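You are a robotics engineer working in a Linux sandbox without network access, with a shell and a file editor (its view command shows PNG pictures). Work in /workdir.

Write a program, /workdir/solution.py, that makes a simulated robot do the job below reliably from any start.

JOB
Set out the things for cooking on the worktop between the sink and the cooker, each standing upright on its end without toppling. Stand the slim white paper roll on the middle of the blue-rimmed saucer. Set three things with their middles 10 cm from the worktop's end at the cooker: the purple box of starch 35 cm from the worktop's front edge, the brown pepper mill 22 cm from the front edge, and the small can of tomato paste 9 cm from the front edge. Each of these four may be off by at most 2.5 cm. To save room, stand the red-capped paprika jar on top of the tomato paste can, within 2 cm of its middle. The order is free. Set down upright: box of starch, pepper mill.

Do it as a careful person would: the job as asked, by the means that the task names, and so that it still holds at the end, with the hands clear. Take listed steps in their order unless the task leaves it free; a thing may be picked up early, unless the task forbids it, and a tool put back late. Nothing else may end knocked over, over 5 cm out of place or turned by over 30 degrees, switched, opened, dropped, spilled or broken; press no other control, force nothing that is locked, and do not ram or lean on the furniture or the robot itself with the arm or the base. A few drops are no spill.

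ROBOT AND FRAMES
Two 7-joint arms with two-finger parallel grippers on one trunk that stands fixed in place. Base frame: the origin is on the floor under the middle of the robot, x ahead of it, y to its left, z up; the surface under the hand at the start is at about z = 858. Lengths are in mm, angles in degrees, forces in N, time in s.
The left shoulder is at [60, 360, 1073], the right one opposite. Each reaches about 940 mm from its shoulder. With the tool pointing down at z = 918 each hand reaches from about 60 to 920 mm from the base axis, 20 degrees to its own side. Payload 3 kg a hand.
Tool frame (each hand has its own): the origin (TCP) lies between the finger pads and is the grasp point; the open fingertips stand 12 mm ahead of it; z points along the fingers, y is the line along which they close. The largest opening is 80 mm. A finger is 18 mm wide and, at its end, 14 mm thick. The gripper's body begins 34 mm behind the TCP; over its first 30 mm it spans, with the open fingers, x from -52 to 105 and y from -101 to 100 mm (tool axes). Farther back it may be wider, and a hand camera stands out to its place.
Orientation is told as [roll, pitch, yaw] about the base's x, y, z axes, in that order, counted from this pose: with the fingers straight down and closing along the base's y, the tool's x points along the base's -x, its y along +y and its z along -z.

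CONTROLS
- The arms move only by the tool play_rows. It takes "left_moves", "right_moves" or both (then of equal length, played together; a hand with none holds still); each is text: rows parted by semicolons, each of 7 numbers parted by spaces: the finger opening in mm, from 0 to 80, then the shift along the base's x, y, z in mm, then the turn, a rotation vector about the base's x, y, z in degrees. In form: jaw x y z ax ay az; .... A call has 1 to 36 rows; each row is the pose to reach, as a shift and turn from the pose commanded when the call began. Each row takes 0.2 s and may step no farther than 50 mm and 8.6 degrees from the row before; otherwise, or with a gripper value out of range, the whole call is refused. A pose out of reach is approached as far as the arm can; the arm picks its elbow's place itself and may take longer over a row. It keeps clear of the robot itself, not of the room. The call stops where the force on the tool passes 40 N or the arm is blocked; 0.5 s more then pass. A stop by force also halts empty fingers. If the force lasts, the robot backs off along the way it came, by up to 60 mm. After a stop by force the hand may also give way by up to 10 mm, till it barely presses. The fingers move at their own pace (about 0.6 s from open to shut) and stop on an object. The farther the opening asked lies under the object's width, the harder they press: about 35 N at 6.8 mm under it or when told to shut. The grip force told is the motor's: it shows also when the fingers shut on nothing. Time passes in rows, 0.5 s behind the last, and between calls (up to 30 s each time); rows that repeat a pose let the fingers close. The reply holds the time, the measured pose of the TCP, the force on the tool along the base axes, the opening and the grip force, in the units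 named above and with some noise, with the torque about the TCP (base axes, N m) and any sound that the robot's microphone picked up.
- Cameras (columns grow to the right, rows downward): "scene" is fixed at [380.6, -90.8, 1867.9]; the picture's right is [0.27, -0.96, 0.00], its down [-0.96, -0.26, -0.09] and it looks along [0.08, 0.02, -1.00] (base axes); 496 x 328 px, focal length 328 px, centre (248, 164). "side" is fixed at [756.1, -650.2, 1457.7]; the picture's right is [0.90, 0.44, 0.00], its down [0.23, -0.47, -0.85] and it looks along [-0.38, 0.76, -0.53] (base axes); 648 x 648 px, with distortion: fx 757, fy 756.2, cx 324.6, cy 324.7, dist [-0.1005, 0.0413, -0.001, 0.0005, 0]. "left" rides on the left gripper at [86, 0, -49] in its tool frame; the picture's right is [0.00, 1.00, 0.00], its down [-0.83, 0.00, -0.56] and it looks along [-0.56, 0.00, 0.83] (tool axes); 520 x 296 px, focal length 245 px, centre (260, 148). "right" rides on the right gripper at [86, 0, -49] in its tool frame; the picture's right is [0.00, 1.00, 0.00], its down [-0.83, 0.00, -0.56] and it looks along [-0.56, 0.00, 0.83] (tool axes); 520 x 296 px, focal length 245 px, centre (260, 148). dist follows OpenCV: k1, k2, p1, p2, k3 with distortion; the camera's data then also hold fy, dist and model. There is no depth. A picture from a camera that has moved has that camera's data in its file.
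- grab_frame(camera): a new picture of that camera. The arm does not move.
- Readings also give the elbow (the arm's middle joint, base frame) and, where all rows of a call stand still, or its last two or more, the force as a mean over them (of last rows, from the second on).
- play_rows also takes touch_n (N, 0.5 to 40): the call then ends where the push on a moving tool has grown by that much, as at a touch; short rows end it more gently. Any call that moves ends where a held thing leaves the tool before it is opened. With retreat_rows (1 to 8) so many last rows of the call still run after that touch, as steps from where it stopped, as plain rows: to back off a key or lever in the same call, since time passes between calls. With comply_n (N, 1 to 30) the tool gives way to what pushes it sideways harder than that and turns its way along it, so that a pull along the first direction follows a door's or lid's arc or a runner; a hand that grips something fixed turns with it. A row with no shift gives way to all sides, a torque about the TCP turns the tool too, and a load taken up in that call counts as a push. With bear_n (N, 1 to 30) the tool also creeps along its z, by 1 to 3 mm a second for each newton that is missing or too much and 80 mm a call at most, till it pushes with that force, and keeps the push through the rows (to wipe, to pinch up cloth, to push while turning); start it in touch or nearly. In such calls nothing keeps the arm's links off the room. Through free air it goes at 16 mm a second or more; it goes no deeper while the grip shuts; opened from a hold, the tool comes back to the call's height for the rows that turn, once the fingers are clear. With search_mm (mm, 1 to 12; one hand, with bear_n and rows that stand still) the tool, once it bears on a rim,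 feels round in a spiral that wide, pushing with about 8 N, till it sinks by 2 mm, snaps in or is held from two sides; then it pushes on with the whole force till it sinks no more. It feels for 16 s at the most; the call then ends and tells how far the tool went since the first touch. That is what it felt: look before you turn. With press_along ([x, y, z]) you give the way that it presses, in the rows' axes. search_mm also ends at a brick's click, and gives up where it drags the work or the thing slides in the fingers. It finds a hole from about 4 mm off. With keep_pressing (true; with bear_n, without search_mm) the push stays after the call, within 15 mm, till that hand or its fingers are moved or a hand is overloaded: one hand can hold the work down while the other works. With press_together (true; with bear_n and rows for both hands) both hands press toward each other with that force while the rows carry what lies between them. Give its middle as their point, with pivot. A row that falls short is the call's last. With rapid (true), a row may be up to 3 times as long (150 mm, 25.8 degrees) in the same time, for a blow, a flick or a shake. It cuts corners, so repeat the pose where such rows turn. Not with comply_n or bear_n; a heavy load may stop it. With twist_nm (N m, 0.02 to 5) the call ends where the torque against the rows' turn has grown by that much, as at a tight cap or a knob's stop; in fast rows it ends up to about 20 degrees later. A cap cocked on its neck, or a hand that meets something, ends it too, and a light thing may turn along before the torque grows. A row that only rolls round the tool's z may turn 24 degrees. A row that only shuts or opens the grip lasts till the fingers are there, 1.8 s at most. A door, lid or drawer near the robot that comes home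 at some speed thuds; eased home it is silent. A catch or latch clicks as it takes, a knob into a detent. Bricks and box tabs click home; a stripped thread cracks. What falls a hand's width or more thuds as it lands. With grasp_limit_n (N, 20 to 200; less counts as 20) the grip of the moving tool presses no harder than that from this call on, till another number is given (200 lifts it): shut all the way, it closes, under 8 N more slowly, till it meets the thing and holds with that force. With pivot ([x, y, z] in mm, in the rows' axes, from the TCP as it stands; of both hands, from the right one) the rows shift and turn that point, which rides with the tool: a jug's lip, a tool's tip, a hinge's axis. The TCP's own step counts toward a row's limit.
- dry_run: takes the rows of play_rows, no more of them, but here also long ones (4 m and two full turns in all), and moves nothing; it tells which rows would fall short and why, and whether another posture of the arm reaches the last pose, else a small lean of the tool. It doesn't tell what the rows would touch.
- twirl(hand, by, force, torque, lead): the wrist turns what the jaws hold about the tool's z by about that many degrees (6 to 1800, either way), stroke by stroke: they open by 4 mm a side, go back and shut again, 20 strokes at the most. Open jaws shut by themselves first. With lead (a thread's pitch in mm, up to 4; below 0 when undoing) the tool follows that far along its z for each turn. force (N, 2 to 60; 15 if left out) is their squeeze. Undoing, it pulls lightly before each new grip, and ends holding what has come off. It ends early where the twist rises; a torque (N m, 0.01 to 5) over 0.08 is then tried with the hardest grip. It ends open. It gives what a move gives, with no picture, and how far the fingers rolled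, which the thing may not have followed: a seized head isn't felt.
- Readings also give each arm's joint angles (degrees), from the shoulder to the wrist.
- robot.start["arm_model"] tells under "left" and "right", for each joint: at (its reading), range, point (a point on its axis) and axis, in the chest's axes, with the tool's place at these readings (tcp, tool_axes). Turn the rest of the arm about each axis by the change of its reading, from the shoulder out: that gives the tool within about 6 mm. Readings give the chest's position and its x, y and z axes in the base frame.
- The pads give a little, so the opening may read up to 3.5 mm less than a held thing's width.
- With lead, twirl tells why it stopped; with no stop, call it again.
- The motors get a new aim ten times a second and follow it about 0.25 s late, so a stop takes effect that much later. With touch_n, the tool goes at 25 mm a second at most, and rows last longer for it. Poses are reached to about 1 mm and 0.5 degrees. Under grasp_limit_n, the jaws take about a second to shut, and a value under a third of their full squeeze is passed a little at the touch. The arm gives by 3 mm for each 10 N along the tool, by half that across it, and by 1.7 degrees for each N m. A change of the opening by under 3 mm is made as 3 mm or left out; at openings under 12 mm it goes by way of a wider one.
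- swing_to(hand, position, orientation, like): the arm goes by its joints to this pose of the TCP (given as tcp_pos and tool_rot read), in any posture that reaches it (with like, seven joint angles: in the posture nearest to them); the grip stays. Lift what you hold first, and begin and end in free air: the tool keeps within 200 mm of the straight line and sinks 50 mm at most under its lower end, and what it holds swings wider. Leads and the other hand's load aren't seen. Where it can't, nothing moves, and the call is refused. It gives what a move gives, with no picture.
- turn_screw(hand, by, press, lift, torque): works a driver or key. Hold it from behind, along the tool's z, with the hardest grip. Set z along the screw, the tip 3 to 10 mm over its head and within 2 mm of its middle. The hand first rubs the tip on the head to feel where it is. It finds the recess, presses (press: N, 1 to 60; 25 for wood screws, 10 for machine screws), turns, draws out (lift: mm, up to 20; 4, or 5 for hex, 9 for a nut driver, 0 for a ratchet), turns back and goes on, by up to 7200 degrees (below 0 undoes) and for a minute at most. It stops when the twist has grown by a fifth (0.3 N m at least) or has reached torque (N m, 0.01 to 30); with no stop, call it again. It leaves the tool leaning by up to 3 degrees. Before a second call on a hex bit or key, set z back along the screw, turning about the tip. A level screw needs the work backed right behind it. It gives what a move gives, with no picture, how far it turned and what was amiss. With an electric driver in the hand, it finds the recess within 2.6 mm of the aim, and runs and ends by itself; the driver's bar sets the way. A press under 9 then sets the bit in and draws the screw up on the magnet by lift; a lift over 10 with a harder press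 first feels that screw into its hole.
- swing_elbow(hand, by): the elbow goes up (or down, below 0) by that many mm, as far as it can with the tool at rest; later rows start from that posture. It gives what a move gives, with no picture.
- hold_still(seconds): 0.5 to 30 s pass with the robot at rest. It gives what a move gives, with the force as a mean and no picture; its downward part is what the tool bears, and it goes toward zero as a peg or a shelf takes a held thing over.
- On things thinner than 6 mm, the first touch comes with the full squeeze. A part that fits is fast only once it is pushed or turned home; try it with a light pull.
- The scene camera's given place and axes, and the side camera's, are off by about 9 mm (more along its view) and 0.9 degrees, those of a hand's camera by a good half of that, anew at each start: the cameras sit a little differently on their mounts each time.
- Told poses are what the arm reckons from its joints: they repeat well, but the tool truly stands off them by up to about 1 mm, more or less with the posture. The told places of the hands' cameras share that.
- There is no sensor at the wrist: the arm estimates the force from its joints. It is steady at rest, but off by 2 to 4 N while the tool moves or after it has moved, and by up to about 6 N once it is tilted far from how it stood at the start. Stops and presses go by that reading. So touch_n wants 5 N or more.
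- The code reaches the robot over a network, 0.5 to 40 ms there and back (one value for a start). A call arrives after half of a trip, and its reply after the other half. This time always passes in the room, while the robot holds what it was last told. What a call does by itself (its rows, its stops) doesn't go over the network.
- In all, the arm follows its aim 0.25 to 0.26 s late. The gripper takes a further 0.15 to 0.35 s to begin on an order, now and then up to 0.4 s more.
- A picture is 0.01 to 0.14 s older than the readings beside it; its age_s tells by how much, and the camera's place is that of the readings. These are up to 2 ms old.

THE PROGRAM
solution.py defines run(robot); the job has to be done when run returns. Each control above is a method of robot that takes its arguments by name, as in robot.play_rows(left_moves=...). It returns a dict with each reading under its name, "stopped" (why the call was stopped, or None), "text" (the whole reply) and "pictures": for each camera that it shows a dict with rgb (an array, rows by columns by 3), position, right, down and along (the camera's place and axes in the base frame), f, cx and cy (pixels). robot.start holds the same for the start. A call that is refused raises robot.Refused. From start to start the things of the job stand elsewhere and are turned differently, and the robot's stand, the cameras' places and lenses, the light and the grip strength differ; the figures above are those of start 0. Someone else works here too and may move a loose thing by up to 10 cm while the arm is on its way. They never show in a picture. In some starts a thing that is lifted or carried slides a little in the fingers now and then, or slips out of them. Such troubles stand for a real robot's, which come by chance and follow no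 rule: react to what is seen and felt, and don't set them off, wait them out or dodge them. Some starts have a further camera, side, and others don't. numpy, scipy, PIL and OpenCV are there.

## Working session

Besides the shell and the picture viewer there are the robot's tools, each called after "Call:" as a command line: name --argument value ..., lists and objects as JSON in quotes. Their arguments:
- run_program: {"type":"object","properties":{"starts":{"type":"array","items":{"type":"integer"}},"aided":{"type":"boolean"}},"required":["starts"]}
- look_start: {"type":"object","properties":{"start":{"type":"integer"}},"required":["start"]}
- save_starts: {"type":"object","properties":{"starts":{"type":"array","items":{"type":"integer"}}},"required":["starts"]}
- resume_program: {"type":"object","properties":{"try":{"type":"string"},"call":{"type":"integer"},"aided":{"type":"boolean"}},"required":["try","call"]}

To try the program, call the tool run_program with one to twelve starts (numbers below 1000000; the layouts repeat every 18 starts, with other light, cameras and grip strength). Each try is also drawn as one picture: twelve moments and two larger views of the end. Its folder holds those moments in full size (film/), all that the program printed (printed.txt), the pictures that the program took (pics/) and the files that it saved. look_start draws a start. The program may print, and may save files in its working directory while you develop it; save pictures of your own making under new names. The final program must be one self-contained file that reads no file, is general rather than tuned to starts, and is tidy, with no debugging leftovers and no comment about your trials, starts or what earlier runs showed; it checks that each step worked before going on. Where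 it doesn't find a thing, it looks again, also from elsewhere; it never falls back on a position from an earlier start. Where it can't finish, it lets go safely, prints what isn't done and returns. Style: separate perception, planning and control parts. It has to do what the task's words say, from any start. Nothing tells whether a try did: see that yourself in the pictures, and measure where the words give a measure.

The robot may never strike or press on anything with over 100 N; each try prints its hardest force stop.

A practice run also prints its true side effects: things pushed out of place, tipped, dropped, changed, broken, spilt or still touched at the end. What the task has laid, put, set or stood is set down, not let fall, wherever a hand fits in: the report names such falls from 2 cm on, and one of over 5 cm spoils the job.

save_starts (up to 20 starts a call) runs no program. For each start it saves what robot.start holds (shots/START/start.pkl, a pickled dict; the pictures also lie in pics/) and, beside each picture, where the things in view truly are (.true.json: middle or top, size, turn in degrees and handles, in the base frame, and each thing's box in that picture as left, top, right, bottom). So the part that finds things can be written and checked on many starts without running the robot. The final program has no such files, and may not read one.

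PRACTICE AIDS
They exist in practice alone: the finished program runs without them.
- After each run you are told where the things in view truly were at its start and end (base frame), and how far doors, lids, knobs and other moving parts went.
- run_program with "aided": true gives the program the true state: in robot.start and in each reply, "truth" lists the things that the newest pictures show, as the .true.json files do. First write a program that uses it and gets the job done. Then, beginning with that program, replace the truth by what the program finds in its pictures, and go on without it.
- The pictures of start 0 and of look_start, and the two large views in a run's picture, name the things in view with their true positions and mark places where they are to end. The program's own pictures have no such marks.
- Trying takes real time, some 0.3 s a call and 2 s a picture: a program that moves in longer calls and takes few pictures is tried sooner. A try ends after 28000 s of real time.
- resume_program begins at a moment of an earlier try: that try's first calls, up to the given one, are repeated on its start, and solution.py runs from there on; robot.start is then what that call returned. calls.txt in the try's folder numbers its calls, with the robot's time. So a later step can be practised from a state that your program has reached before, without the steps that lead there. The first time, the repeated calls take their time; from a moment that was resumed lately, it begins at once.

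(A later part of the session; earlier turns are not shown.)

```bash
cd /workdir; cat src/d_percep*
```

```text
# ======================================================================================
# Perception
# ======================================================================================

# Colours as the mean and spread of (log R/G, log B/G, log brightness), all relative to the
# worktop in the same picture, which takes out the light and the camera's colour cast.
COLOURS = {
    "worktop": ((0.01, -0.01, -0.05), (0.04, 0.04, 0.30)),
    "white": ((-0.08, 0.065, 0.38), (0.035, 0.035, 0.27)),
    "cream": ((-0.04, -0.02, 0.25), (0.04, 0.04, 0.25)),
    "dark": ((-0.07, 0.06, -0.85), (0.06, 0.08, 0.55)),
    "purple": ((0.06, 0.52, -0.28), (0.06, 0.15, 0.30)),
    "blue": ((-0.17, 0.27, 0.10), (0.07, 0.14, 0.30)),
    "red": ((0.90, -0.02, -0.45), (0.30, 0.07, 0.30)),
    "pale red": ((0.30, -0.02, -0.15), (0.12, 0.055, 0.25)),
    "pink": ((0.30, 0.10, 0.10), (0.12, 0.04, 0.25)),
    "paprika": ((0.48, -0.08, -0.65), (0.13, 0.06, 0.25)),
    "brown": ((0.24, -0.19, -0.68), (0.065, 0.07, 0.30)),
    "maroon": ((0.45, 0.16, -0.95), (0.17, 0.07, 0.35)),
}
OTHER_COLOUR = 0.25  # density of all colours that are none of these


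class Mount:
    """How a hand's camera sits off its told pose (in its axes), and how it shows the worktop."""

    SPREAD = np.array([5, 5, 6, 0.5, 0.5, 0.5])

    def __init__(self):
        self.offset = np.zeros(6)
        self.reference = None

    @property
    def pose(self):
        return Pose(self.offset[:3], turn(self.offset[3:]))


class View:
    """One picture of a hand's camera, with its colours classified."""

    def __init__(self, picture, mount, robot_balls, worktop_points, things):
        axes = np.column_stack([picture[name] for name in ("right", "down", "along")])
        self.told = Pose(picture["position"], Rotation.from_matrix(axes).as_matrix())
        self.mount, self.robot_balls = mount, robot_balls
        self.f, self.centre = picture["f"], np.array([picture["cx"], picture["cy"]]) - 0.5
        self.rgb = picture["rgb"].astype(np.float32) + 4
        self.size = self.rgb.shape[:2]
        self.aim()
        self._classify(*self.lookup(worktop_points, self.depth_map(things)))

    def aim(self):
        """Take over the mount's offset, and note where the robot is in the way."""
        self.pose = self.told @ self.mount.pose
        self.robot_depth = np.full(self.size, np.inf, np.float32)
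        directions = unit(grid(*[(-1, 0, 1)] * 3))
        for ball in self.robot_balls[np.argsort(-self.project(self.robot_balls[:, :3])[1])]:
            self._fill(self.robot_depth, ball[:3] + directions * ball[3] * 1.05)

    def _fill(self, depth_map, points):
        pixels, depths = self.project(points)
        if depths.min() > 15:
            hull = cv2.convexHull(np.round(pixels).astype(np.int32))
            cv2.fillConvexPoly(depth_map, hull, float(depths.mean()))

    def depth_map(self, things):
        """The depth of the robot and of the things (a dict of poses) at each pixel."""
        nearest = self.robot_depth.copy()
        for name, pose in things.items():
            layer = np.full(self.size, np.inf, np.float32)
            corners = SHAPES[name].corners
            slices = [pose(corners[np.abs(corners[:, 2] - z) <= 20])
                      for z in np.arange(10, SHAPES[name].height + 10, 20)]
            for points in sorted(slices, key=lambda s: -self.project(s)[1].mean()):
                self._fill(layer, points)
            np.minimum(nearest, layer, out=nearest)
        return nearest

    def _classify(self, rows, columns, seen):
        """Rate each pixel's colour against that of the bare worktop at the given pixels."""
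        smooth = cv2.GaussianBlur(self.rgb, (0, 0), 0.8)
        patches = len(set(zip(rows[seen] // 10, columns[seen] // 10)))
        if patches > 120 or self.mount.reference is None:
            samples = smooth[rows[seen], columns[seen]] if patches > 20 else smooth.reshape(-1, 3)
            for spread in (np.inf, 0.08, 0.05):
                logs = np.log(samples)
                cast = logs[:, ::2] - logs[:, 1:2]
                misfit = norm(cast - np.median(cast, 0))
                samples = samples[misfit <= max(spread, np.median(misfit))]
            self.mount.reference = np.median(samples, 0)
        reference = self.mount.reference
        self.tone = cv2.GaussianBlur(self.rgb, (0, 0), 0.6) / reference
        logs = np.log(smooth / reference)
        self.features = np.dstack([logs[..., ::2] - logs[..., 1:2], logs.mean(-1)])
        density = {name: (1 + (((self.features - np.float32(mean)) / np.float32(spread)) ** 2)
                          .sum(-1) / 10) ** -6.5 / (15 * np.float32(np.prod(spread)))
                   for name, (mean, spread) in COLOURS.items()}
        total = sum(density.values()) + OTHER_COLOUR
        self.colours = {name: value / total for name, value in density.items()}
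        self.paints = np.stack([sum((self.colours[c] for c in colours), 0 * total)
                                for colours, _ in PAINTS.values()])

    def project(self, points):
        local = self.pose.local(points)
        depths = local[..., 2]
        return local[..., :2] * (self.f / np.maximum(depths, 1))[..., None] + self.centre, depths

    def lookup(self, points, depth_map):
        """The points' rows and columns, and which of them are in plain view."""
        pixels, depths = self.project(points)
        pixels = np.round(pixels).astype(np.int32)
        columns = np.clip(pixels[..., 0], 2, self.size[1] - 3)
        rows = np.clip(pixels[..., 1], 2, self.size[0] - 3)
        seen = ((columns == pixels[..., 0]) & (rows == pixels[..., 1]) & (depths > 15)
                & (depth_map[rows, columns] > depths))
        return rows, columns, seen


def sample(image, pixels):
    pixels = pixels.astype(np.float32)
    return cv2.remap(image, pixels[..., 0], pixels[..., 1], cv2.INTER_LINEAR,
                     borderMode=cv2.BORDER_REPLICATE)


def colour_scores(view, depth_map, shape, axes, places):
    """For each place, how well the picture shows the shape's paints there: -1 to 1."""
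    weights = np.cumsum(norm(shape.areas) * PAINT_WEIGHTS[shape.paints])
    faces = np.searchsorted(weights, (np.arange(151) + 0.5) / 151 * weights[-1])
    points = (shape.points[faces] @ axes.T + places[:, None]).astype(np.float32)
    facing = np.maximum(unit(view.pose.p - places - axes[:, 2] * shape.height / 2)
                        @ (unit(shape.areas[faces]) @ axes.T).T, 0)
    rows, columns, seen = view.lookup(points, depth_map)
    fit = 2 * view.paints[shape.paints[faces], rows, columns] - 1
    return (facing * seen * fit).sum(1) / facing.sum(1)


@dataclass
class Edges:
    """Points on a shape's visible edges, and where a picture shows each along its normal."""

    points: np.ndarray
    normals: np.ndarray
    pixels: np.ndarray
    lengths: np.ndarray
    weights: np.ndarray


def visible_edges(view, depth_map, shape, pose):
    """Outlines and borders between paints: indices, outward normals in the picture, paints."""
    eye = pose.local(view.pose.p)
    front = ((eye - shape.points) * shape.areas).sum(1) > 0
    a, b = shape.edge_faces.T
    telling = PAINT_WEIGHTS[shape.paints] * front
    inner = np.where(telling[a] >= telling[b], a, b)
    index = np.flatnonzero((telling[inner] > 0)
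                           & ((front[a] != front[b]) | (shape.paints[a] != shape.paints[b])))
    points = shape.edge_points[index]
    index = index[view.lookup(pose(points), depth_map)[2] & ~shape.hides(points, eye)]
    points, inner = shape.edge_points[index], inner[index]
    planes = np.cross(shape.edge_vectors[index], points - eye)
    planes *= np.sign(((points - shape.points[inner]) * planes).sum(1))[:, None]
    return index, unit((planes @ pose.R.T @ view.pose.R)[:, :2]), shape.paints[inner]


def match_edges(view, depth_map, shape, pose, reach):
    """Look for each visible edge within `reach` mm of where the pose puts it."""
    index, normals, paints = visible_edges(view, depth_map, shape, pose)
    points = shape.edge_points[index]
    pixels, depths = view.project(pose(points))
    if not len(index):
        return Edges(points, normals, pixels, depths, depths)
    lengths = norm(view.project(pose(points + shape.edge_vectors[index]))[0] - pixels)
    reach = np.clip(reach * view.f / depths, 2.5, 20)[:, None]
    steps = np.arange(-2 * int(reach.max()) - 6, 2 * int(reach.max()) + 7) / 2
    lines = pixels[:, None] + normals[:, None] * steps[:, None]
    along = normals[:, None, ::-1] * [1, -1]
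    tone = sum(sample(view.tone, lines + k * along) for k in (-1, 0, 1)) / 3
    slope = norm(np.gradient(tone, 0.5, axis=1))
    inside = np.zeros(slope.shape)
    for paint in np.unique(paints):
        inside[paints == paint] = sample(view.paints[paint], lines[paints == paint])
    before, after = np.roll(slope, 1, 1), np.roll(slope, -1, 1)
    strength = (np.tanh(slope / 0.15) * np.roll(inside, 3, 1) * (1 - 0.7 * np.roll(inside, -4, 1))
                * (slope >= before) * (slope > after) * (np.abs(steps) <= reach))
    best = (np.arange(len(index)), np.argmax(strength / (1 + (steps / reach) ** 2), 1))
    bend = np.minimum(before[best] + after[best] - 2 * slope[best], -1e-6)
    offsets = steps[best[1]] + np.clip((before[best] - after[best]) / bend / 4, -0.25, 0.25)
    lengths = np.minimum(lengths, 6) / 6 * np.minimum(PAINT_WEIGHTS[paints], 1)
    return Edges(points, normals, pixels + normals * offsets[:, None], lengths,
                 lengths * np.minimum(strength[best] / 0.4, 1))


def edge_errors(view, pose, edges):
    """The edges' errors in pixels, and their derivatives by the thing's and the mount's pose."""
    points = pose(edges.points)
    local = view.pose.local(points)
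    errors = ((view.project(points)[0] - edges.pixels) * edges.normals).sum(1)
    slopes = np.column_stack([edges.normals, -(edges.normals * local[:, :2]).sum(1) / local[:, 2]])
    slopes *= view.f / local[:, 2:]
    outer = slopes @ view.pose.R.T
    return (errors, np.hstack([outer, np.radians(np.cross(points - pose.p, outer))]),
            -np.hstack([slopes, np.radians(np.cross(local, slopes))]))


def robust_weights(edges, errors, scale):
    return edges.weights / (1 + (errors / scale) ** 2) ** 2


def refine(views, depth_maps, shape, pose, freedom, reaches=(8, 4, 2)):
    """Fit the pose to the edges. The columns of `freedom` are the likely shifts and turns."""
    amounts = np.zeros(freedom.shape[1])
    for reach in reaches:
        matches = [match_edges(v, d, shape, pose, reach) for v, d in zip(views, depth_maps)]
        for scale in (3 * reach, reach, reach / 2, reach / 2):
            normal, pull = np.eye(len(amounts)), amounts.copy()
            for view, edges in zip(views, matches):
                errors, by_pose, _ = edge_errors(view, pose, edges)
                slopes = by_pose @ freedom
                weighted = slopes.T * robust_weights(edges, errors, max(scale, 1.5))
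                normal += weighted @ slopes
                pull += weighted @ errors
            step = -np.linalg.solve(normal, pull)
            amounts += step
            pose = pose.moved(*np.split(freedom @ step, 2))
    return pose


@dataclass
class Sighting:
    """A pose, how well the pictures bear it out (0 to 1), and in how many full views' worth."""

    pose: Pose
    quality: float
    shown: float

    @property
    def sure(self):
        return self.quality > 0.52 and self.shown > 0.3

    @property
    def plausible(self):
        return self.quality > 0.42 and self.shown > 0.3

    @property
    def evidence(self):
        return (self.quality - 0.3) * np.sqrt(self.shown)

    def beats(self, other):
        """Whether it is so much better that the other, earlier one must be given up."""
        if other.shown < 0.45 and (self.quality < 0.72 or self.shown < 0.8):
            return False
        return self.quality > other.quality + 0.11 and self.evidence > other.evidence + 0.08


def judge(views, depth_maps, shape, pose):
    """Compare the colours and edges that the pose predicts with those in the views."""
    points, normals = pose(shape.points), unit(shape.areas) @ pose.R.T
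    weights = PAINT_WEIGHTS[shape.paints]
    telling = norm(shape.areas) * weights * (weights >= 0.5)
    total = shown = 0.0
    for view, depth_map in zip(views, depth_maps):
        rows, columns, seen = view.lookup(points, depth_map)
        facing = telling * seen * np.maximum((unit(view.pose.p - points) * normals).sum(1) - 0.15, 0)
        edges = match_edges(view, depth_map, shape, pose, 2)
        if edges.lengths.sum() < 2 or not facing.any():
            continue
        share = min(facing.sum() / (0.12 * telling.sum()), 1)
        colour = np.average(view.paints[shape.paints, rows, columns], weights=facing)
        tolerance = np.maximum(2.0, 2.5 * view.f / view.project(pose(edges.points))[1])
        errors = edge_errors(view, pose, edges)[0]
        outline = robust_weights(edges, errors, tolerance).sum() / edges.lengths.sum()
        total += share * np.sqrt(colour * outline)
        shown += share
    return Sighting(pose, total / max(shown, 1e-6), shown)


def freedom_of(shifts=(0, 0, 0), turns=(0, 0, 0), axes=np.eye(3)):
    """Likely shifts along and turns about the given axes, for refine()."""
    return np.kron(np.eye(2), axes) * np.r_[shifts, turns]


def search(views, depth_maps, shape, layouts, freedom, tries=3, spread=9):
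    """The best sighting among `layouts`: pairs of an orientation and places for the origin."""
    def scores(axes, places):
        return sum(colour_scores(v, d, shape, axes, places) for v, d in zip(views, depth_maps))

    places = np.vstack([p for _, p in layouts])
    owners = np.concatenate([np.full(len(p), i) for i, (_, p) in enumerate(layouts)])
    values = np.concatenate([scores(*layout) for layout in layouts])
    sightings = []
    for _ in range(tries):
        best = np.argmax(values)
        if values[best] < 0.05 and sightings:
            break
        axes = layouts[owners[best]][0]
        nearby = places[best] + grid(*[range(-spread, spread + 1, 3)] * 2, [0])
        near_values = scores(axes, nearby)
        start = Pose(nearby[near_values > near_values.max() - 0.02].mean(0), axes)
        sightings.append(judge(views, depth_maps, shape,
                               refine(views, depth_maps, shape, start, freedom)))
        alike = np.array([norm(turn_vector(other @ axes.T)) < 7 + 3 * spread for other, _ in layouts])
        values[alike[owners] & (norm(places - places[best]) < 7 + 1.5 * spread)] = -np.inf
    return max(sightings, key=lambda sighting: sighting.evidence)


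def calibrate(views, things, reach):
    """Fit the cameras' mounts and the places and common height of the things to all views.

    Returns the things' new poses.
    """
    names, mounts = list(things), list({id(v.mount): v.mount for v in views}.values())
    things, matches = dict(things), []
    for view, name in itertools.product(views, names):
        shape = SHAPES[name]
        depth_map = view.depth_map({n: p for n, p in things.items() if n != name})
        pose = refine([view], [depth_map], shape, things[name], freedom_of((6, 6, 3)), (reach, 3))
        if judge([view], [depth_map], shape, pose).sure and norm(pose.p - things[name].p) < 3 * reach:
            matches.append((view, name, match_edges(view, depth_map, shape, pose, 2)))
    first_mount = 3 * len(names) + 1
    stiffness = np.r_[np.tile([1e-3, 1e-3, 1e-3], len(names)), 1e-2,
                      np.tile(Mount.SPREAD ** -2.0, len(mounts))]
    for scale in np.geomspace(3 * reach, 1.5, 10):
        normal = np.diag(stiffness)
        pull = stiffness * np.r_[np.zeros(first_mount), np.concatenate([m.offset for m in mounts])]
        for view, name, edges in matches:
            errors, by_pose, by_mount = edge_errors(view, things[name], edges)
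            slopes = np.column_stack([by_pose[:, :2], by_pose[:, 5] * (not SHAPES[name].round),
                                      by_pose[:, 2], by_mount])
            index = np.r_[3 * names.index(name) + np.arange(3), first_mount - 1,
                          first_mount + 6 * mounts.index(view.mount) + np.arange(6)]
            weighted = slopes.T * robust_weights(edges, errors, scale)
            normal[np.ix_(index, index)] += weighted @ slopes
            pull[index] += weighted @ errors
        step = -np.linalg.solve(normal, pull)
        for name, (x, y, yaw) in zip(names, step[:first_mount - 1].reshape(-1, 3)):
            things[name] = things[name].moved((x, y, step[first_mount - 1]), (0, 0, yaw))
        for mount, change in zip(mounts, step[first_mount:].reshape(-1, 6)):
            mount.offset += change
        for view in views:
            view.pose = view.told @ view.mount.pose
    for view in views:
        view.aim()
    return things
```

```bash
cd /workdir; cat src/e_scene* src/g_control*
```

```text
NOSE_WIDTH = 19  # of the warmer, brighter strip along the worktop's front edge


def colour_profile(views, frame, across, along, axis):
    """Median colour features over lines on the worktop's plane, `across` its `axis` (0 or 1)."""
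    points = grid(across, along, [0])[:, [axis, 1 - axis, 2]].reshape(len(across), -1, 3)
    points, layers = frame(points), []
    for view in views:
        seen = view.lookup(points, view.robot_depth)[2]
        layers.append(np.ma.masked_array(sample(view.features, view.project(points)[0]),
                                         np.repeat(~seen[..., None], 3, -1)))
    samples = np.ma.concatenate(layers, 1)
    profile = np.ma.median(samples, 1).filled(np.nan)
    profile[samples[..., 0].count(1) < 10] = np.nan
    return profile


def window(profile, start, stop):
    """At each index, the profile's mean from `start` to `stop` steps further on."""
    return np.mean([np.roll(profile, -k, 0) for k in range(start, stop)], 0)


def find_worktop(views, guess, reach):
    """The worktop's frame near a guess, or None.

    Its origin is the front corner at the cooker, x runs to the wall and y to the sink.
    """
    across, best = np.arange(-reach - 80, reach + 80.0), (0.4, None)
    within = np.abs(across) <= reach
    for skew in np.linspace(-1, 1, 17) * reach / 25:
        frame = guess.moved(rotation=skew * UP)
        profile = colour_profile(views, frame, across, np.arange(60, 560, 5), 0)
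        step = (window(profile, NOSE_WIDTH - 9, NOSE_WIDTH - 1)
                - window(profile, NOSE_WIDTH + 2, NOSE_WIDTH + 10)) / (0.04, -0.04, 0.12)
        cast = window(norm(profile[:, :2]), NOSE_WIDTH + 2, 70)
        response = np.nan_to_num((step.mean(1) + step.min(1)) / 2 * np.exp(-(cast / 0.05) ** 2))
        if response[within].max() > best[0]:
            best = response[within].max(), frame @ Pose((across[np.argmax(response * within)], 0, 0))
    if best[1] is None:
        return None
    profile = colour_profile(views, best[1], across, np.arange(40, 300, 4), 1)
    cooler = window(profile, -70, -20) - window(profile, 5, 55)
    cooler = np.clip((cooler[:, 1] - cooler[:, 0]) / 0.2, 0, 1)
    even = np.exp(-(window(norm(profile[:, :2]), 5, 55) / 0.05) ** 2)
    gap = window(profile, -5, -1)[:, 2]
    rise = np.minimum(window(profile, 1, 5), window(profile, 4, 20))[:, 2] - gap
    response = np.nan_to_num(cooler * even * rise) * within
    return best[1] @ Pose((0, across[np.argmax(response)], 0)) if response.max() > 0.08 else None


def tilt_of(pose):
    return angle_between(pose.R[:, 2], UP)


def middle_of(name, pose):
    return pose((0, 0, SHAPES[name].height / 2))


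def displacement(name, before, after):
    """How far any part of the thing has gone; a turn that leaves it alike does not count."""
    shape = SHAPES[name]
    ends = [0 * UP, shape.height * UP]
    turned = 0 if shape.round else norm(np.cross(before.R[:, 0], after.R[:, 0])) * shape.radius
    return max(norm(before(ends) - after(ends)).max(), turned)


class Scene:
    """Where the worktop and the things are, kept up to date from views."""

    AREA = (10, 520), (10, 700)  # of the worktop, in its frame, where things are looked for
    SUPPORTS = {"roll": ("saucer", 8.0), "jar": ("can", 70.0)}  # stands on what, how high

    def __init__(self, worktop):
        self.worktop = worktop
        self.things = {}
        self.cloth = np.zeros((0, 3))

    def spots(self, step):
        return self.worktop(grid(*[np.arange(low, high, step) for low, high in self.AREA], [0]))

    def others(self, name):
        return {other: pose for other, pose in self.things.items() if other != name}

    def _standing(self, name):
        shape = SHAPES[name]
        if not shape.round:
            return [(turn(yaw * UP), self.spots(14)) for yaw in range(0, 180, 18)]
        places = self.spots(9)
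        support, height = self.SUPPORTS.get(name, (None, 0))
        if support in self.things and tilt_of(self.things[support]) < 10:
            offsets = grid(*[range(-24, 25, 6)] * 2, [height])
            beside = (norm(places - self.things[support].p)
                      > min(SHAPES[support].radius, 40) + shape.radius - 10)
            places = np.vstack([places[beside], self.things[support].p + offsets])
        return [(np.eye(3), places)]

    def _lying(self, name):
        shape, layouts = SHAPES[name], []
        for roll in (0,) if shape.round else (0, 90):
            for heading in range(0, 360, 15):
                axes = turn(heading * UP) @ turn([0, 90, 0]) @ turn(roll * UP)
                lift = shape.half[roll // 90] * UP - axes[:, 2] * shape.height / 2
                layouts.append((axes, self.spots(14) + lift))
        return layouts

    def _depth_maps(self, name, views):
        return [view.depth_map(self.others(name)) for view in views]

    def find_standing(self, name, views, tries=3):
        shape = SHAPES[name]
        return search(views, self._depth_maps(name, views), shape, self._standing(name),
                      freedom_of((8, 8, 0), (0, 0, 0 if shape.round else 8)), tries)

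    def find_leaning(self, name, views, upright):
        """The sighting of a thing that stands askew near the given pose."""
        shape, maps = SHAPES[name], self._depth_maps(name, views)
        freedom = freedom_of((8, 8, 4), (5, 5, 0 if shape.round else 5))
        return judge(views, maps, shape, refine(views, maps, shape, upright, freedom, (16, 8, 4, 2)))

    def find_lying(self, name, views):
        return search(views, self._depth_maps(name, views), SHAPES[name], self._lying(name),
                      freedom_of((8, 8, 4), (3, 3, 8)), tries=5)

    def find_roughly(self, views):
        """Note the things that stand on the worktop, from cameras not yet calibrated."""
        for name in SHAPES:
            sighting = self.find_standing(name, views)
            if sighting.quality > 0.3 and sighting.pose.p[2] < self.worktop.p[2] + 5:
                self.things[name] = sighting.pose

    def follow(self, name, views):
        """The thing's sighting near its last pose."""
        shape, pose, maps = SHAPES[name], self.things[name], self._depth_maps(name, views)
        if tilt_of(pose) < 1:
            freedom = freedom_of((0.6, 0.6, 0), (0, 0, 0 if shape.round else 1))
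        else:
            freedom = freedom_of((0.6, 0.6, 0.3), (0.3, 0.3, 0.6))
        return judge(views, maps, shape, refine(views, maps, shape, pose, freedom, (6, 3, 2)))

    def find_anywhere(self, name, views, thorough):
        best = self.find_standing(name, views, 7 if thorough else 3)
        if thorough and best.quality < 0.64 and name != "saucer":
            for fallen in self.find_leaning(name, views, best.pose), self.find_lying(name, views):
                if fallen.evidence > best.evidence + 0.08 and fallen.quality > best.quality + 0.08:
                    best = fallen
        return best

    def update(self, views, names):
        """Find the things anew in the views. Returns the names of those that were made out.

        A thing keeps its pose while it is hidden, or unless another pose fits clearly better.
        One that is gone from its place and shows nowhere else is dropped from `things`.
        """
        kept = {name: self.follow(name, views) for name in names if name in self.things}
        found = set()
        for name in sorted(names, key=lambda n: -kept[n].quality if n in kept else 0):
            old = best = kept.get(name)
            hidden = old is not None and old.shown < 0.45
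            if old is None or hidden or old.quality < 0.78:
                new = self.find_anywhere(name, views, old is None or not hidden and old.quality < 0.6)
                if new.sure and (old is None or new.beats(old)):
                    best = new
            if best and best.plausible:
                self.things[name] = best.pose
                found.add(name)
            elif old and not hidden:
                del self.things[name]
        return found

    def settle(self, name, pose):
        """Note that a thing let go at that pose stands upright on what is under it."""
        support, height = self.SUPPORTS.get(name, (None, 0))
        borne = support in self.things and norm((pose.p - self.things[support].p)[:2]) < 25
        self.things[name] = Pose(np.r_[pose.p[:2], self.worktop.p[2] + height * borne],
                                 turn((heading_of(pose.R[:, 1]) - 90) * UP))

    def find_held(self, name, views, tool, grip, opening):
        """The sighting of a thing that may have slid or swung in the fingers.

        `grip` is its last pose in the tool's frame.
        """
        shape, layouts = SHAPES[name].squeezed(opening + PAD_GIVE), []
        slides = grid([0], [0], np.arange(-36, 7, 3))
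        for swing in range(-90, 91, 5) if tilt_of(tool @ grip) > 20 else range(-25, 26, 5):
            pose = tool @ Pose(R=turn([0, swing, 0])) @ grip
            layouts.append((pose.R, pose(slides)))
        maps = self._depth_maps(name, views)
        freedom = freedom_of((3, 1, 6), (1, 3, 0 if shape.round else 2), tool.R)
        kept = judge(views, maps, shape, refine(views, maps, shape, tool @ grip, freedom))
        best = search(views, maps, shape, layouts, freedom, spread=0)
        return best if best.evidence > kept.evidence + 0.02 else kept

    def find_cloth(self, views):
        """Mark the spots of the worktop that all views show covered by the dark red rag."""
        spots = self.spots(15) + 15 * UP
        red, seen = np.zeros(len(spots)), np.zeros(len(spots))
        for view in views:
            rows, columns, plain = view.lookup(spots, view.depth_map(self.things))
            red += plain * (view.colours["maroon"][rows, columns] > 0.3)
            seen += plain
        self.cloth = spots[(red >= 2) & (red > 0.7 * seen)]


# ======================================================================================
# Control
# ======================================================================================

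class Setback(Exception):
    """A step did not go as planned."""


# The longest shift and turn of a row.
FREE_PACE, CARRY_PACE, FEELING_PACE = (42, 7.5), (15, 4.0), (2, 1.0)
GRIP_FORCE, TOUCH_FORCE = 25, 6


def eased(start, end, pace):
    """The rows' stances from start to end, speeding up and slowing down gently."""
    length = max(norm(end[:3] - start[:3]) / pace[0], norm(end[3:] - start[3:]) / pace[1])
    for count in itertools.count(1):
        steps = np.minimum(np.minimum(np.arange(count), np.arange(count)[::-1]) + 1, 3) / 3
        if steps.sum() >= length:
            return start + np.cumsum(steps)[:, None] / steps.sum() * (end - start)


class Body:
    """The robot's arms, grippers and hand cameras."""

    MOST_ROWS = 34

    def __init__(self, robot):
        self.robot, self.state = robot, robot.start
        chest = Pose(self.state["chest position"], np.array(self.state["chest axes"]).T)
        self.arms = {hand: Arm(self.state["arm_model"][hand], chest) for hand in HANDS}
        self.mounts = {hand: Mount() for hand in HANDS}
        self.jaws = dict.fromkeys(HANDS, OPEN)

    # ---- readings

    def tool(self, hand):
        angles = Rotation.from_euler("xyz", self.state[f"{hand}_tool_rot"], degrees=True)
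        return Pose(self.state[f"{hand}_tcp_pos"], angles.as_matrix() @ FINGERS_DOWN)

    def stance(self, hand):
        tool, middle = self.tool(hand), np.mean(YAW_RANGES[hand])
        ahead = np.cross(tool.R[:, 1], UP)
        lean = np.degrees(np.arctan2(tool.R[:, 2] @ ahead, -tool.R[2, 2]))
        return np.r_[tool.p, middle + wrapped(heading_of(ahead) - middle), lean]

    def opening(self, hand):
        return self.state[f"{hand}_opening"]

    def view(self, hand, scene):
        other = other_hand(hand)
        own, far = self.tool(hand), self.tool(other)
        balls = np.vstack([placed(finger_balls(self.opening(hand)), own.p, own.R),
                           placed(hand_balls(self.opening(other)), far.p, far.R),
                           self.arms[other].balls(far.p, far.R,
                                                  np.array(self.state[f"{other}_elbow"]))])
        return View(self.robot.grab_frame(camera=hand)["pictures"][hand], self.mounts[hand], balls,
                    scene.worktop(grid(range(30, 480, 10), range(20, 520, 10), [0])), scene.things)

    # ---- motion

    def _rows(self, hand, stances):
        tool, rows, last = self.tool(hand), [], np.zeros(3)
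        for stance in stances:
            vector = turn_vector(tool_axes(stance) @ tool.R.T)
            last = min(vector, vector - 360 * unit(vector), key=lambda v: norm(v - last))
            numbers = self.jaws[hand], *(stance[:3] - tool.p), *last
            rows.append(" ".join(f"{number:.2f}" for number in numbers))
        return {f"{hand}_moves": "; ".join(rows)}

    def _play(self, hand, stances, **options):
        """Returns why the robot stopped early, or None."""
        try:
            self.state = self.robot.play_rows(**self._rows(hand, stances), **options)
        except self.robot.Refused as refusal:
            raise Setback(f"a move was refused: {refusal}") from None
        return self.state["stopped"]

    def can_reach(self, hand, corners):
        """Whether the arm can take the tool along these corners from where it is."""
        stances = legs([self.stance(hand), *corners], 400)
        if len(stances) > self.MOST_ROWS:
            stances = stances[np.linspace(0, len(stances) - 1, self.MOST_ROWS).astype(int)]
        try:
            return "short" not in self.robot.dry_run(**self._rows(hand, stances))["text"]
        except self.robot.Refused:
            return True

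    def move(self, hand, end, pace=FREE_PACE):
        """Go straight to the stance and come to rest there."""
        for leg in legs([self.stance(hand), end], 18 * pace[0]):
            stopped = self._play(hand, [*eased(self.stance(hand), leg, pace), leg])
            if stopped:
                raise Setback(f"the {hand} hand was stopped: {stopped}")
        if distance_between(self.stance(hand), end) > 12:
            raise Setback(f"the {hand} hand fell short")

    def feel(self, hand, end, pace=FEELING_PACE):
        """Go slowly toward the stance. Returns whether a touch ended the move."""
        for leg in legs([self.stance(hand), end], 30 * pace[0]):
            if self._play(hand, [*eased(self.stance(hand), leg, pace), leg], touch_n=TOUCH_FORCE):
                return True
        return False

    def _work_jaws(self, hand, opening, **options):
        self.jaws[hand] = opening
        self._play(hand, [self.stance(hand)] * 4, **options)

    def shut(self, hand):
        """Shut the fingers and wait till they press steadily."""
        for _ in range(4):
            before = self.opening(hand)
            self._work_jaws(hand, 0.0, grasp_limit_n=GRIP_FORCE)
            if abs(self.opening(hand) - before) < 3 and self.state[f"{hand}_grip_force"] > 12:
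                return

    def release(self, hand):
        for _ in range(3):
            self._work_jaws(hand, OPEN)
            if self.opening(hand) > OPEN - 3:
                return

    def grips(self, hand, width):
        return self.jaws[hand] < OPEN and width - 9 < self.opening(hand) < width + 9
```

```bash
cd /workdir; cat src/f_plan*
```

```text
# ======================================================================================
# Planning
# ======================================================================================

TITLES = {"roll": "paper roll", "box": "box of starch", "mill": "pepper mill",
          "can": "tomato paste can", "jar": "paprika jar", "saucer": "saucer"}
# From the worktop's front edge and from its end at the cooker.
GOAL_SPOTS = {"box": (350, 100), "mill": (220, 100), "can": (90, 100)}
TOLERANCES = {"roll": 15, "box": 16, "mill": 16, "can": 16, "jar": 12}

# The kitchen's fittings, as lower and upper corners in the worktop's frame.
FITTINGS = np.array([
    [(280, -20, 585), (700, 1400, 1500)],  # wall cupboard
    [(245, -20, 620), (300, 1400, 900)],  # its handles
    [(80, -700, 780), (700, 0, 1500)],  # cooker hood
    [(505, -700, 0), (700, 1400, 600)],  # wall and the utensils on it
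    [(440, 520, 0), (700, 1400, 600)],  # colander and chopping board
    [(340, 680, 0), (700, 1400, 300)],  # mixer tap
    [(0, 900, 0), (700, 1400, 350)],  # drinking water tap
    [(-20, -700, -50), (600, -25, 28)],  # pan grate
    [(200, -700, 0), (600, -200, 300)],  # kettle
], float)
SINK = (270, 780), 240  # middle and radius

# Stances of the right hand in the worktop's frame; the left hand's are their mirror images.
REST = (50, -120, 420, 50, 12)
LOOKOUTS = [(120, 120, 330, 0, -18), (170, 150, 330, 95, 0), (50, 280, 400, 0, 12),
            (140, 330, 350, -45, -5)]
MIRROR_AT = 300

ENOUGH_ROOM, LEAST_ROOM = 35.0, 5.0
CARRY_HEIGHT = 25.0
BLOCKED = 1000.0


def own_stance(worktop, hand, stance):
    x, y, z, yaw, lean = stance
    if hand == "left":
        y, yaw = 2 * MIRROR_AT - y, -yaw
    return np.r_[worktop((x, y, z)), yaw + heading_of(worktop.R[:, 0]), lean]


def support_of(name):
    """The thing that it is to stand on, or None."""
    return Scene.SUPPORTS.get(name, (None,))[0]


def goal_of(name, worktop, things):
    """Where the thing's foot belongs."""
    if name in GOAL_SPOTS:
        return worktop((*GOAL_SPOTS[name], 0))
    support, height = Scene.SUPPORTS[name]
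    return things[support].p + height * UP


def unfinished(scene):
    """The things that do not yet stand as the job asks."""
    names = []
    for name, tolerance in TOLERANCES.items():
        if {name, support_of(name)} <= {*scene.things, None} and support_of(name) not in names:
            off = scene.things[name].p - goal_of(name, scene.worktop, scene.things)
            if tilt_of(scene.things[name]) < 5 and norm(off[:2]) < tolerance and abs(off[2]) < 8:
                continue
        names.append(name)
    return names


def crowding(room):
    """The cost of having so little room."""
    return (np.maximum(ENOUGH_ROOM - room, 0) / 9) ** 2 + 40 * np.maximum(LEAST_ROOM - room, 0)


def likeness(stances, failed):
    """The cost of stances for being like one that has not worked."""
    return 15 * np.exp(-norm((stances - failed) / (60, 60, 60, 40, 15)) ** 2)


class Space:
    """The room that one arm has among the fittings, the resting arm and the given things."""

    def __init__(self, scene, arms, hand, things):
        self.worktop, self.arm, self.things = scene.worktop, arms[hand], things
        self.cloth = cKDTree(scene.cloth) if len(scene.cloth) else None
        idle = other_hand(hand)
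        rest = tool_pose(own_stance(scene.worktop, idle, REST))
        balls = np.vstack([placed(hand_balls(OPEN), rest.p, rest.R),
                           arms[idle].balls(rest.p, rest.R)[:3]])
        centres = scene.worktop.local(balls[:, :3])
        self.boxes = [*FITTINGS, ((centres - balls[:, 3:]).min(0), (centres + balls[:, 3:]).max(0))]

    def _distances(self, balls):
        """From each row of balls to the nearest obstacle other than the worktop."""
        flat = balls.reshape(-1, 4)
        points, radii = self.worktop.local(flat[:, :3]), flat[:, 3]
        lows, highs = points.T - radii - ENOUGH_ROOM, points.T + radii + ENOUGH_ROOM
        room = np.full(len(flat), ENOUGH_ROOM)

        def near(low, high):
            index = np.flatnonzero((lows[2] < high[2]) & (highs[2] > low[2]))
            for k in (0, 1):
                index = index[(lows[k, index] < high[k]) & (highs[k, index] > low[k])]
            return index

        def note(index, distances):
            room[index] = np.minimum(room[index], distances - radii[index])

        for low, high in self.boxes:
            index = near(low, high)
            note(index, norm(points[index] - np.clip(points[index], low, high)))
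        for name, pose in self.things.items():
            ends = self.worktop.local(pose([0 * UP, SHAPES[name].height * UP]))
            index = near(ends.min(0) - SHAPES[name].radius, ends.max(0) + SHAPES[name].radius)
            note(index, SHAPES[name].distance(pose.local(flat[index, :3])))
        if self.cloth is not None:  # soft: better avoided, but never in the way
            spots = self.worktop.local(self.cloth.data)
            index = near(spots.min(0) - 25, spots.max(0) + 25)
            note(index, np.maximum(self.cloth.query(flat[index, :3])[0] - 25, radii[index] + 15))
        return room.reshape(balls.shape[:-1]).min(-1)

    def _heights(self, balls):
        return (balls[..., 2] - balls[..., 3]).min(-1) - self.worktop.p[2]

    def room(self, stances, opening, load=None):
        """The least clearance at each stance; `load` is balls in the tool's frame."""
        places, axes = stances[:, :3], tool_axes(stances)
        balls = np.concatenate([placed(hand_balls(opening), places, axes),
                                self.arm.balls(places, axes)], 1)
        limits = [self._distances(balls), 2 * self._heights(balls),
                  LEAST_ROOM + 3 * self.arm.spare_reach(places, axes)]
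        if load is not None:
            balls = placed(load, places, axes)
            limits += [self._distances(balls), 3 * self._heights(balls) + 15]
        return np.min(limits, 0)

    def room_for(self, name, pose):
        """The clearance round a thing that stands there."""
        return self._distances(placed(SHAPES[name].balls, pose.p, pose.R))


def dense(corners):
    return np.vstack([corners[0], legs(corners, 7)])


class Route:
    """The best way between two stances, searched on a lattice of places.

    `toll(stances)` is the cost per mm at each stance; the tool turns evenly on the way.
    """

    STEP = 20.0

    def __init__(self, worktop, start, end, heights, toll):
        self.toll = toll
        ends = worktop.local([start[:3], end[:3]])
        lows = np.minimum(ends.min(0)[:2], (40, 40))
        highs = np.maximum(ends.max(0)[:2] + 40, (420, 520))
        xs, ys = [np.arange(low, high, self.STEP) for low, high in zip(lows, highs)]
        places = np.vstack([worktop(grid(xs, ys, heights)), start[:3], end[:3]])
        done, left = norm(places - start[:3]), norm(places - end[:3])
        shares = done / np.maximum(done + left, 1e-6)
        shares[-1] = 1
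        stances = np.column_stack([places, start[3:] + shares[:, None] * (end[3:] - start[3:])])
        tolls = toll(stances)

        nodes = np.arange(len(places) - 2).reshape(len(xs), len(ys), len(heights))
        pairs = []
        for offset in [o for o in itertools.product((-1, 0, 1), repeat=3) if o > (0, 0, 0)]:
            here = tuple(slice(max(-k, 0), n - max(k, 0)) for k, n in zip(offset, nodes.shape))
            there = tuple(slice(max(k, 0), n - max(-k, 0)) for k, n in zip(offset, nodes.shape))
            pairs.append(np.stack([nodes[here].ravel(), nodes[there].ravel()]))
        for node, distances in ((nodes.size, done), (nodes.size + 1, left)):
            pairs.append(np.stack([np.full(6, node), np.argsort(distances[:-2])[:6]]))
        a, b = np.hstack(pairs)
        costs = (norm(places[a] - places[b]) + 1e-3) * (tolls[a] + tolls[b]) / 2
        graph = sparse.csr_matrix((costs, (a, b)), shape=(len(places),) * 2)
        totals, previous = csgraph.dijkstra(graph, False, nodes.size, return_predecessors=True)
        chain = [nodes.size + 1]
        while chain[-1] != nodes.size:
            chain.append(previous[chain[-1]])
        self.stances, self.cost = stances[chain[::-1]], totals[-1]

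    def _price(self, start, end):
        return self.toll(dense([start, end])).mean() * (norm(end[:3] - start[:3]) + 3)

    def corners(self):
        """The way with its needless corners cut."""
        stances = self.stances
        totals = np.cumsum([0] + [self._price(a, b) for a, b in zip(stances, stances[1:])])
        kept = [0]
        while kept[-1] < len(stances) - 1:
            i = kept[-1]
            kept.append(next(j for j in range(len(stances) - 1, i, -1) if j == i + 1 or
                             self._price(stances[i], stances[j]) <= totals[j] - totals[i]))
        return stances[kept]


def stance_for(grip, foot, yaws):
    """The stances, one per yaw, in which a thing held with `grip` stands upright on `foot`."""
    lean = np.degrees(np.arctan2(-grip.R[0, 2], -grip.R[2, 2]))
    stances = grid([0], [0], [0], yaws, [lean])
    stances[:, :3] = foot - tool_axes(stances) @ grip.p
    return stances


def grip_at(stance, pose):
    """The thing's pose in the tool's frame once the fingers have centred and squared it."""
    grip = tool_pose(stance).inverse() @ pose
    axis, across = unit(grip.R[:, 2] * [1, 0, 1]), np.array([0.0, 1.0, 0.0])
    axes = np.column_stack([np.cross(across, axis), across, axis])
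    grasped = (0, 0, -grip.p @ grip.R[:, 2])
    return Pose(grip(grasped) * [1, 0, 1] - axes @ grasped, axes)


def following(stance, name, before, after):
    """The grasping stance, shifted and turned with a thing that is found a little off."""
    upright = tilt_of(before) < 25
    axis = 0 if upright else 2
    swing = wrapped(2 * (heading_of(after.R[:, axis]) - heading_of(before.R[:, axis]))) / 2
    return np.r_[after(before.local(stance[:3])),
                 stance[3] + (0 if upright and SHAPES[name].round else swing), stance[4]]


@dataclass
class Move:
    """Take a thing at the stance `pick` and stand it on `foot` with the tool at `yaw`."""

    name: str
    hand: str
    pick: np.ndarray
    grip: Pose
    foot: np.ndarray
    yaw: float
    cost: float
    way: np.ndarray = None
    final: bool = True  # to its goal, not just out of the way
    grounded: bool = False  # it has been set down there

    @property
    def place(self):
        return stance_for(self.grip, self.foot, [self.yaw])[0]


class Planner:
    """Chooses the order, the hand, the grasp and the way."""

    # The gripper's face and the camera, which must stay off the thing that is grasped.
    PALM = np.vstack([grid(range(-30, 31, 6), (-20, 0, 20), [-34]), [(85, 0, -34), (105, 0, -34)]])

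    def __init__(self, scene, arms):
        self.scene, self.arms = scene, arms
        self.failures = []  # moves that have not worked
        self.waiting = {}  # parked thing: the thing that it has made room for
        self.relayed = set()  # things that were parked to be taken anew

    def space(self, hand, things):
        return Space(self.scene, self.arms, hand, things)

    # ---- grasps

    def _grasps(self, name, pose, hand):
        """Groups of grasps that hold the thing alike: (cost, stances)."""
        shape, (low, high) = SHAPES[name], YAW_RANGES[hand]
        upright = tilt_of(pose) < 25
        if shape.round and upright:
            yaw_groups = [np.arange(low, high + 1, 15.0)]
        else:
            across = pose.R[:, 1] if not shape.round else unit(np.cross(UP, pose.R[:, 2]))
            yaws = heading_of(across) - 90 + np.arange(-360, 541, 180) if abs(across[2]) < 0.3 else []
            yaw_groups = [[yaw] for yaw in yaws if low <= yaw <= high]
        if upright:
            depths, leans = np.arange(shape.grip_depth, 13, -2), (0, 8, 16, 24, 34)
        else:
            depths, leans = (shape.height / 2, shape.height / 3, 24, 16), range(-45, 46, 15)
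        for yaws, lean in itertools.product(yaw_groups, leans):
            for depth in depths:
                stances = grid(*pose((0, 0, shape.height - depth))[:, None], yaws, [lean])
                if shape.distance(pose.local(tool_pose(stances[0])(self.PALM))).min() > 4:
                    lever = 0 if upright else shape.height / 2 - depth
                    yield (lean / 14) ** 2 * upright + (lever / 30) ** 2, stances
                    break

    def hover(self, name, pose, stances):
        """The stances raised till the fingertips are well above the thing."""
        top = pose(SHAPES[name].corners)[:, 2].max()
        return raised(stances, top + 32 - np.atleast_2d(stances)[0, 2])

    def _stance_costs(self, space, name, pose, stances):
        hover = self.hover(name, pose, stances)
        room = np.minimum(space.room(stances, OPEN), space.room(hover, OPEN))
        facing = heading_of(stances[:, :3] - space.arm.shoulder) / 2
        costs = crowding(room) + ((stances[:, 3] - facing) / 75) ** 2
        return np.where(room < LEAST_ROOM, BLOCKED, costs)

    def options(self, name, things, foot):
        """Ways to take the thing and stand it on `foot`, the cheapest first."""
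        pose, moves = things[name], []
        others = {n: p for n, p in things.items() if n != name}
        for hand in HANDS:
            space = self.space(hand, others)
            yaws = np.arange(YAW_RANGES[hand][0], YAW_RANGES[hand][1] + 1, 15.0)
            for cost, picks in self._grasps(name, pose, hand):
                pick_costs = self._stance_costs(space, name, pose, picks)
                if pick_costs.min() >= BLOCKED:
                    continue
                places = stance_for(grip_at(picks[0], pose), foot, yaws)
                if abs(places[0, 4]) > 95:
                    continue
                costs = (cost + pick_costs[:, None] + ((picks[:, 3:4] - yaws) / 90) ** 2
                         + self._stance_costs(space, name, Pose(foot), places))
                for failed in self.failures:
                    if (failed.name, failed.hand) == (name, hand):
                        costs += likeness(picks, failed.pick)[:, None] + likeness(places, failed.place)
                i, j = np.unravel_index(np.argmin(costs), costs.shape)
                move = Move(name, hand, picks[i], grip_at(picks[i], pose), foot, yaws[j], costs[i, j])
                move.cost += self.foot_cost(move, others)
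                if move.cost < BLOCKED:
                    moves.append(move)
        return sorted(moves, key=lambda move: move.cost)

    def _support(self, name, foot):
        on_worktop = foot[2] < self.scene.worktop.p[2] + 5
        return None if on_worktop else support_of(name)

    def foot_cost(self, move, others):
        """The cost of the room that the thing has at its new place."""
        around = {n: p for n, p in others.items() if n != self._support(move.name, move.foot)}
        room = self.space(move.hand, around).room_for(move.name, tool_pose(move.place) @ move.grip)
        return BLOCKED if room < LEAST_ROOM else crowding(room)

    def lift(self, name, foot):
        """How far a thing must rise from that foot to be carried."""
        return CARRY_HEIGHT + (10 if self._support(name, foot) == "saucer" else 0)

    # ---- ways

    def carry_route(self, move, start, others):
        """The way for a held thing to just over its new place: low, and wide of the others."""
        shape, space = SHAPES[move.name], self.space(move.hand, others)
        load = placed(shape.balls, move.grip.p, move.grip.R)
        end = raised(move.place, self.lift(move.name, move.foot))

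        def room(stances):
            return space.room(stances, shape.grip_width, load)

        def toll(stances):
            feet = placed(load, stances[:, :3], tool_axes(stances))
            heights = (feet[..., 2] - feet[..., 3]).min(-1) - space.worktop.p[2]
            return 1 + np.abs(heights - CARRY_HEIGHT) / 12 + crowding(room(stances))

        hang = move.place[2] - move.foot[2]
        heights = hang + CARRY_HEIGHT + np.array([0, 22, 45, 70, 100, 135, 185, 230])
        if abs(start[4] - end[4]) > 45:
            heights = np.r_[np.arange(start[2] - space.worktop.p[2], heights[0] - 10, 25), heights]
        route = Route(space.worktop, start, end, heights, toll)
        route.room = room
        return route

    def free_route(self, hand, start, end):
        """The way for an empty hand: above the things, as far as the arm and the cupboard allow."""
        space = self.space(hand, self.scene.things)

        def toll(stances):
            lack = np.maximum(space.worktop.p[2] + 270 - stances[:, 2], 0)
            return 1 + lack / 20 + crowding(space.room(stances, OPEN))

        route = Route(space.worktop, start, end, np.arange(60, 421, 30), toll)
        route.room = lambda stances: space.room(stances, OPEN)
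        return route

    @staticmethod
    def checked(route):
        """The route's corners, or None if it is tighter anywhere than is safe."""
        corners = route.corners()
        room = route.room(dense(corners))
        return corners if room.min() >= min(LEAST_ROOM, room[0] - 1) else None

    def _routed(self, options, things):
        """The best of the first few options with the cost of its way added, or None."""
        best = None
        for move in options[:4]:
            if best and best.cost < move.cost + 1.5:
                break
            others = {n: p for n, p in things.items() if n != move.name}
            start = raised(move.pick, self.lift(move.name, things[move.name].p))
            route = self.carry_route(move, start, others)
            move = replace(move, cost=move.cost + (route.cost - norm(move.place[:3] - start[:3])) / 150)
            if best is None or move.cost < best.cost:
                move.way = self.checked(route)
                best = best if move.way is None else move
        return best

    def find_landing(self, move, start):
        """Fit the move to the thing as it is held at `start`; park it if its place is taken.

        Returns whether there is a way.
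        """
        others = self.scene.others(move.name)
        space = self.space(move.hand, others)
        yaws = np.arange(YAW_RANGES[move.hand][0], YAW_RANGES[move.hand][1] + 1, 15.0)
        spare_spots = self._parking_spots(move.name, GOAL_SPOTS, 0)
        for k, foot in enumerate(itertools.chain([move.foot], spare_spots)):
            places = stance_for(move.grip, foot, yaws)
            costs = (self._stance_costs(space, move.name, Pose(foot), places)
                     + ((yaws - start[3]) / 90) ** 2 - 2 * (yaws == move.yaw))
            for j in np.argsort(costs)[:4]:
                trial = replace(move, foot=foot, yaw=yaws[j])
                if costs[j] + self.foot_cost(trial, others) < BLOCKED - 2:
                    way = self.checked(self.carry_route(trial, start, others))
                    if way is not None:
                        move.foot, move.yaw, move.way = foot, yaws[j], way
                        move.final &= k == 0
                        return True
        return False

    # ---- order

    def next_move(self, names):
        """The next move for the named things, or None if nothing can be done for them."""
        things = self.scene.things
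        names = [name for name in names if {name, support_of(name)} <= {*things, None}]
        self.waiting = {name: cause for name, cause in self.waiting.items() if cause in names}
        while names:
            ready = [name for name in names if not {name, support_of(name)} & set(self.waiting)]
            order, moves = self._best_order(ready or names)
            for name in [name for name, move in zip(order, moves) if move is None]:
                if support_of(name) not in names and not self._direct_move(name, things):
                    moves[0] = self._make_room(name, names) or moves[0]
                    break
            if moves[0]:
                return moves[0]
            names = [name for name in names if order[0] not in (name, support_of(name))]
            self.waiting = {name: cause for name, cause in self.waiting.items() if cause in names}
        return None

    def _direct_move(self, name, things):
        return self._routed(self.options(name, things, goal_of(name, self.scene.worktop, things)), things)

    def _best_order(self, names):
        """The cheapest order, and its moves; None stands for a thing that is stuck by then."""
        worktop, steps = self.scene.worktop, {}

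        def step(name, done):
            if (name, done) not in steps:
                things = dict(self.scene.things)
                for other in sorted(done):
                    things[other] = Pose(goal_of(other, worktop, things), worktop.R)
                options = self.options(name, things, goal_of(name, worktop, things))
                steps[name, done] = Step(things, options, options[0].cost if options else BLOCKED)
            return steps[name, done]

        def chain(order):
            return [step(name, frozenset(order[:k])) for k, name in enumerate(order)]

        def price(order):
            """Stuck things, and the delicate stack, are better left till late."""
            costs = [s.cost * (len(order) - k if s.cost >= BLOCKED else 1)
                     for k, s in enumerate(chain(order))]
            return sum(costs) - (order.index("jar") if "jar" in order else 0)

        orders = [order for order in itertools.permutations(names)
                  if not any(support_of(name) in order[k:] for k, name in enumerate(order))]
        while True:
            order = min(orders, key=price)
            unrouted = next((s for s in chain(order) if s.options), None)
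            if unrouted is None:
                return order, [s.move for s in chain(order)]
            unrouted.move, unrouted.options = self._routed(unrouted.options, unrouted.things), []
            unrouted.cost = unrouted.move.cost if unrouted.move else BLOCKED

    def _parking_move(self, name, things, names):
        for foot in self._parking_spots(name, names, 90 if tilt_of(things[name]) < 25 else 0):
            move = self._routed(self.options(name, things, foot), things)
            if move:
                return replace(move, final=False)
        return None

    def _make_room(self, stuck, names):
        """Park the fewest things that keep the stuck one from its goal, or that one itself."""
        things = self.scene.things
        goal, fallen = goal_of(stuck, self.scene.worktop, things), tilt_of(things[stuck]) >= 25
        if fallen and (move := self._parking_move(stuck, things, names)):
            return move
        places = np.array([goal + 20 * UP, middle_of(stuck, things[stuck])])
        gaps = {name: SHAPES[name].distance(things[name].local(places)).min()
                for name in TOLERANCES if name in things and name not in (stuck, support_of(stuck))}
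        near = [name for name in sorted(gaps, key=gaps.get) if gaps[name] < 170]
        for group in itertools.chain(*[itertools.combinations(near, k) for k in (1, 2, 3)]):
            rest = {name: pose for name, pose in things.items() if name not in group}
            if self._direct_move(stuck, rest) or fallen and self._parking_move(stuck, rest, names):
                for name in group:
                    if move := self._parking_move(name, things, names):
                        self.waiting[name] = stuck
                        return move
        if not fallen and stuck not in self.relayed:
            self.relayed.add(stuck)
            return self._parking_move(stuck, things, names)
        return None

    def _parking_spots(self, name, names, least_way):
        """A few free spots of the worktop, off the named things' goals and near its middle."""
        scene = self.scene
        local = grid(np.arange(70, 361, 20), np.arange(70, 481, 20), [0])
        spots = scene.worktop(local)
        gaps = [norm(local[:, :2] - SINK[0]) - SINK[1]]
        gaps += [norm(local[:, :2] - GOAL_SPOTS[n]) - 45 for n in names if n in GOAL_SPOTS]
        gaps += [SHAPES[n].distance(p.local(spots + 10 * UP)) for n, p in scene.others(name).items()]
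        gaps += [norm(spots - spot) - 20 for spot in scene.cloth]
        gaps = np.min(gaps, 0) - SHAPES[name].radius
        away = norm((spots - middle_of(name, scene.things[name]))[:, :2])
        merit = np.minimum(gaps, 90) - 0.1 * norm(local[:, :2] - (180, 260))
        merit[(gaps < 20) | (away < least_way)] = -np.inf
        for _ in range(4):
            best = np.argmax(merit)
            if np.isfinite(merit[best]):
                yield spots[best]
                merit[norm(spots - spots[best]) < 70] = -np.inf


@dataclass
class Step:
    """One thing's turn in an order: the layout then, and what is known of its cost."""

    things: dict
    options: list
    cost: float
    move: Move = None
```

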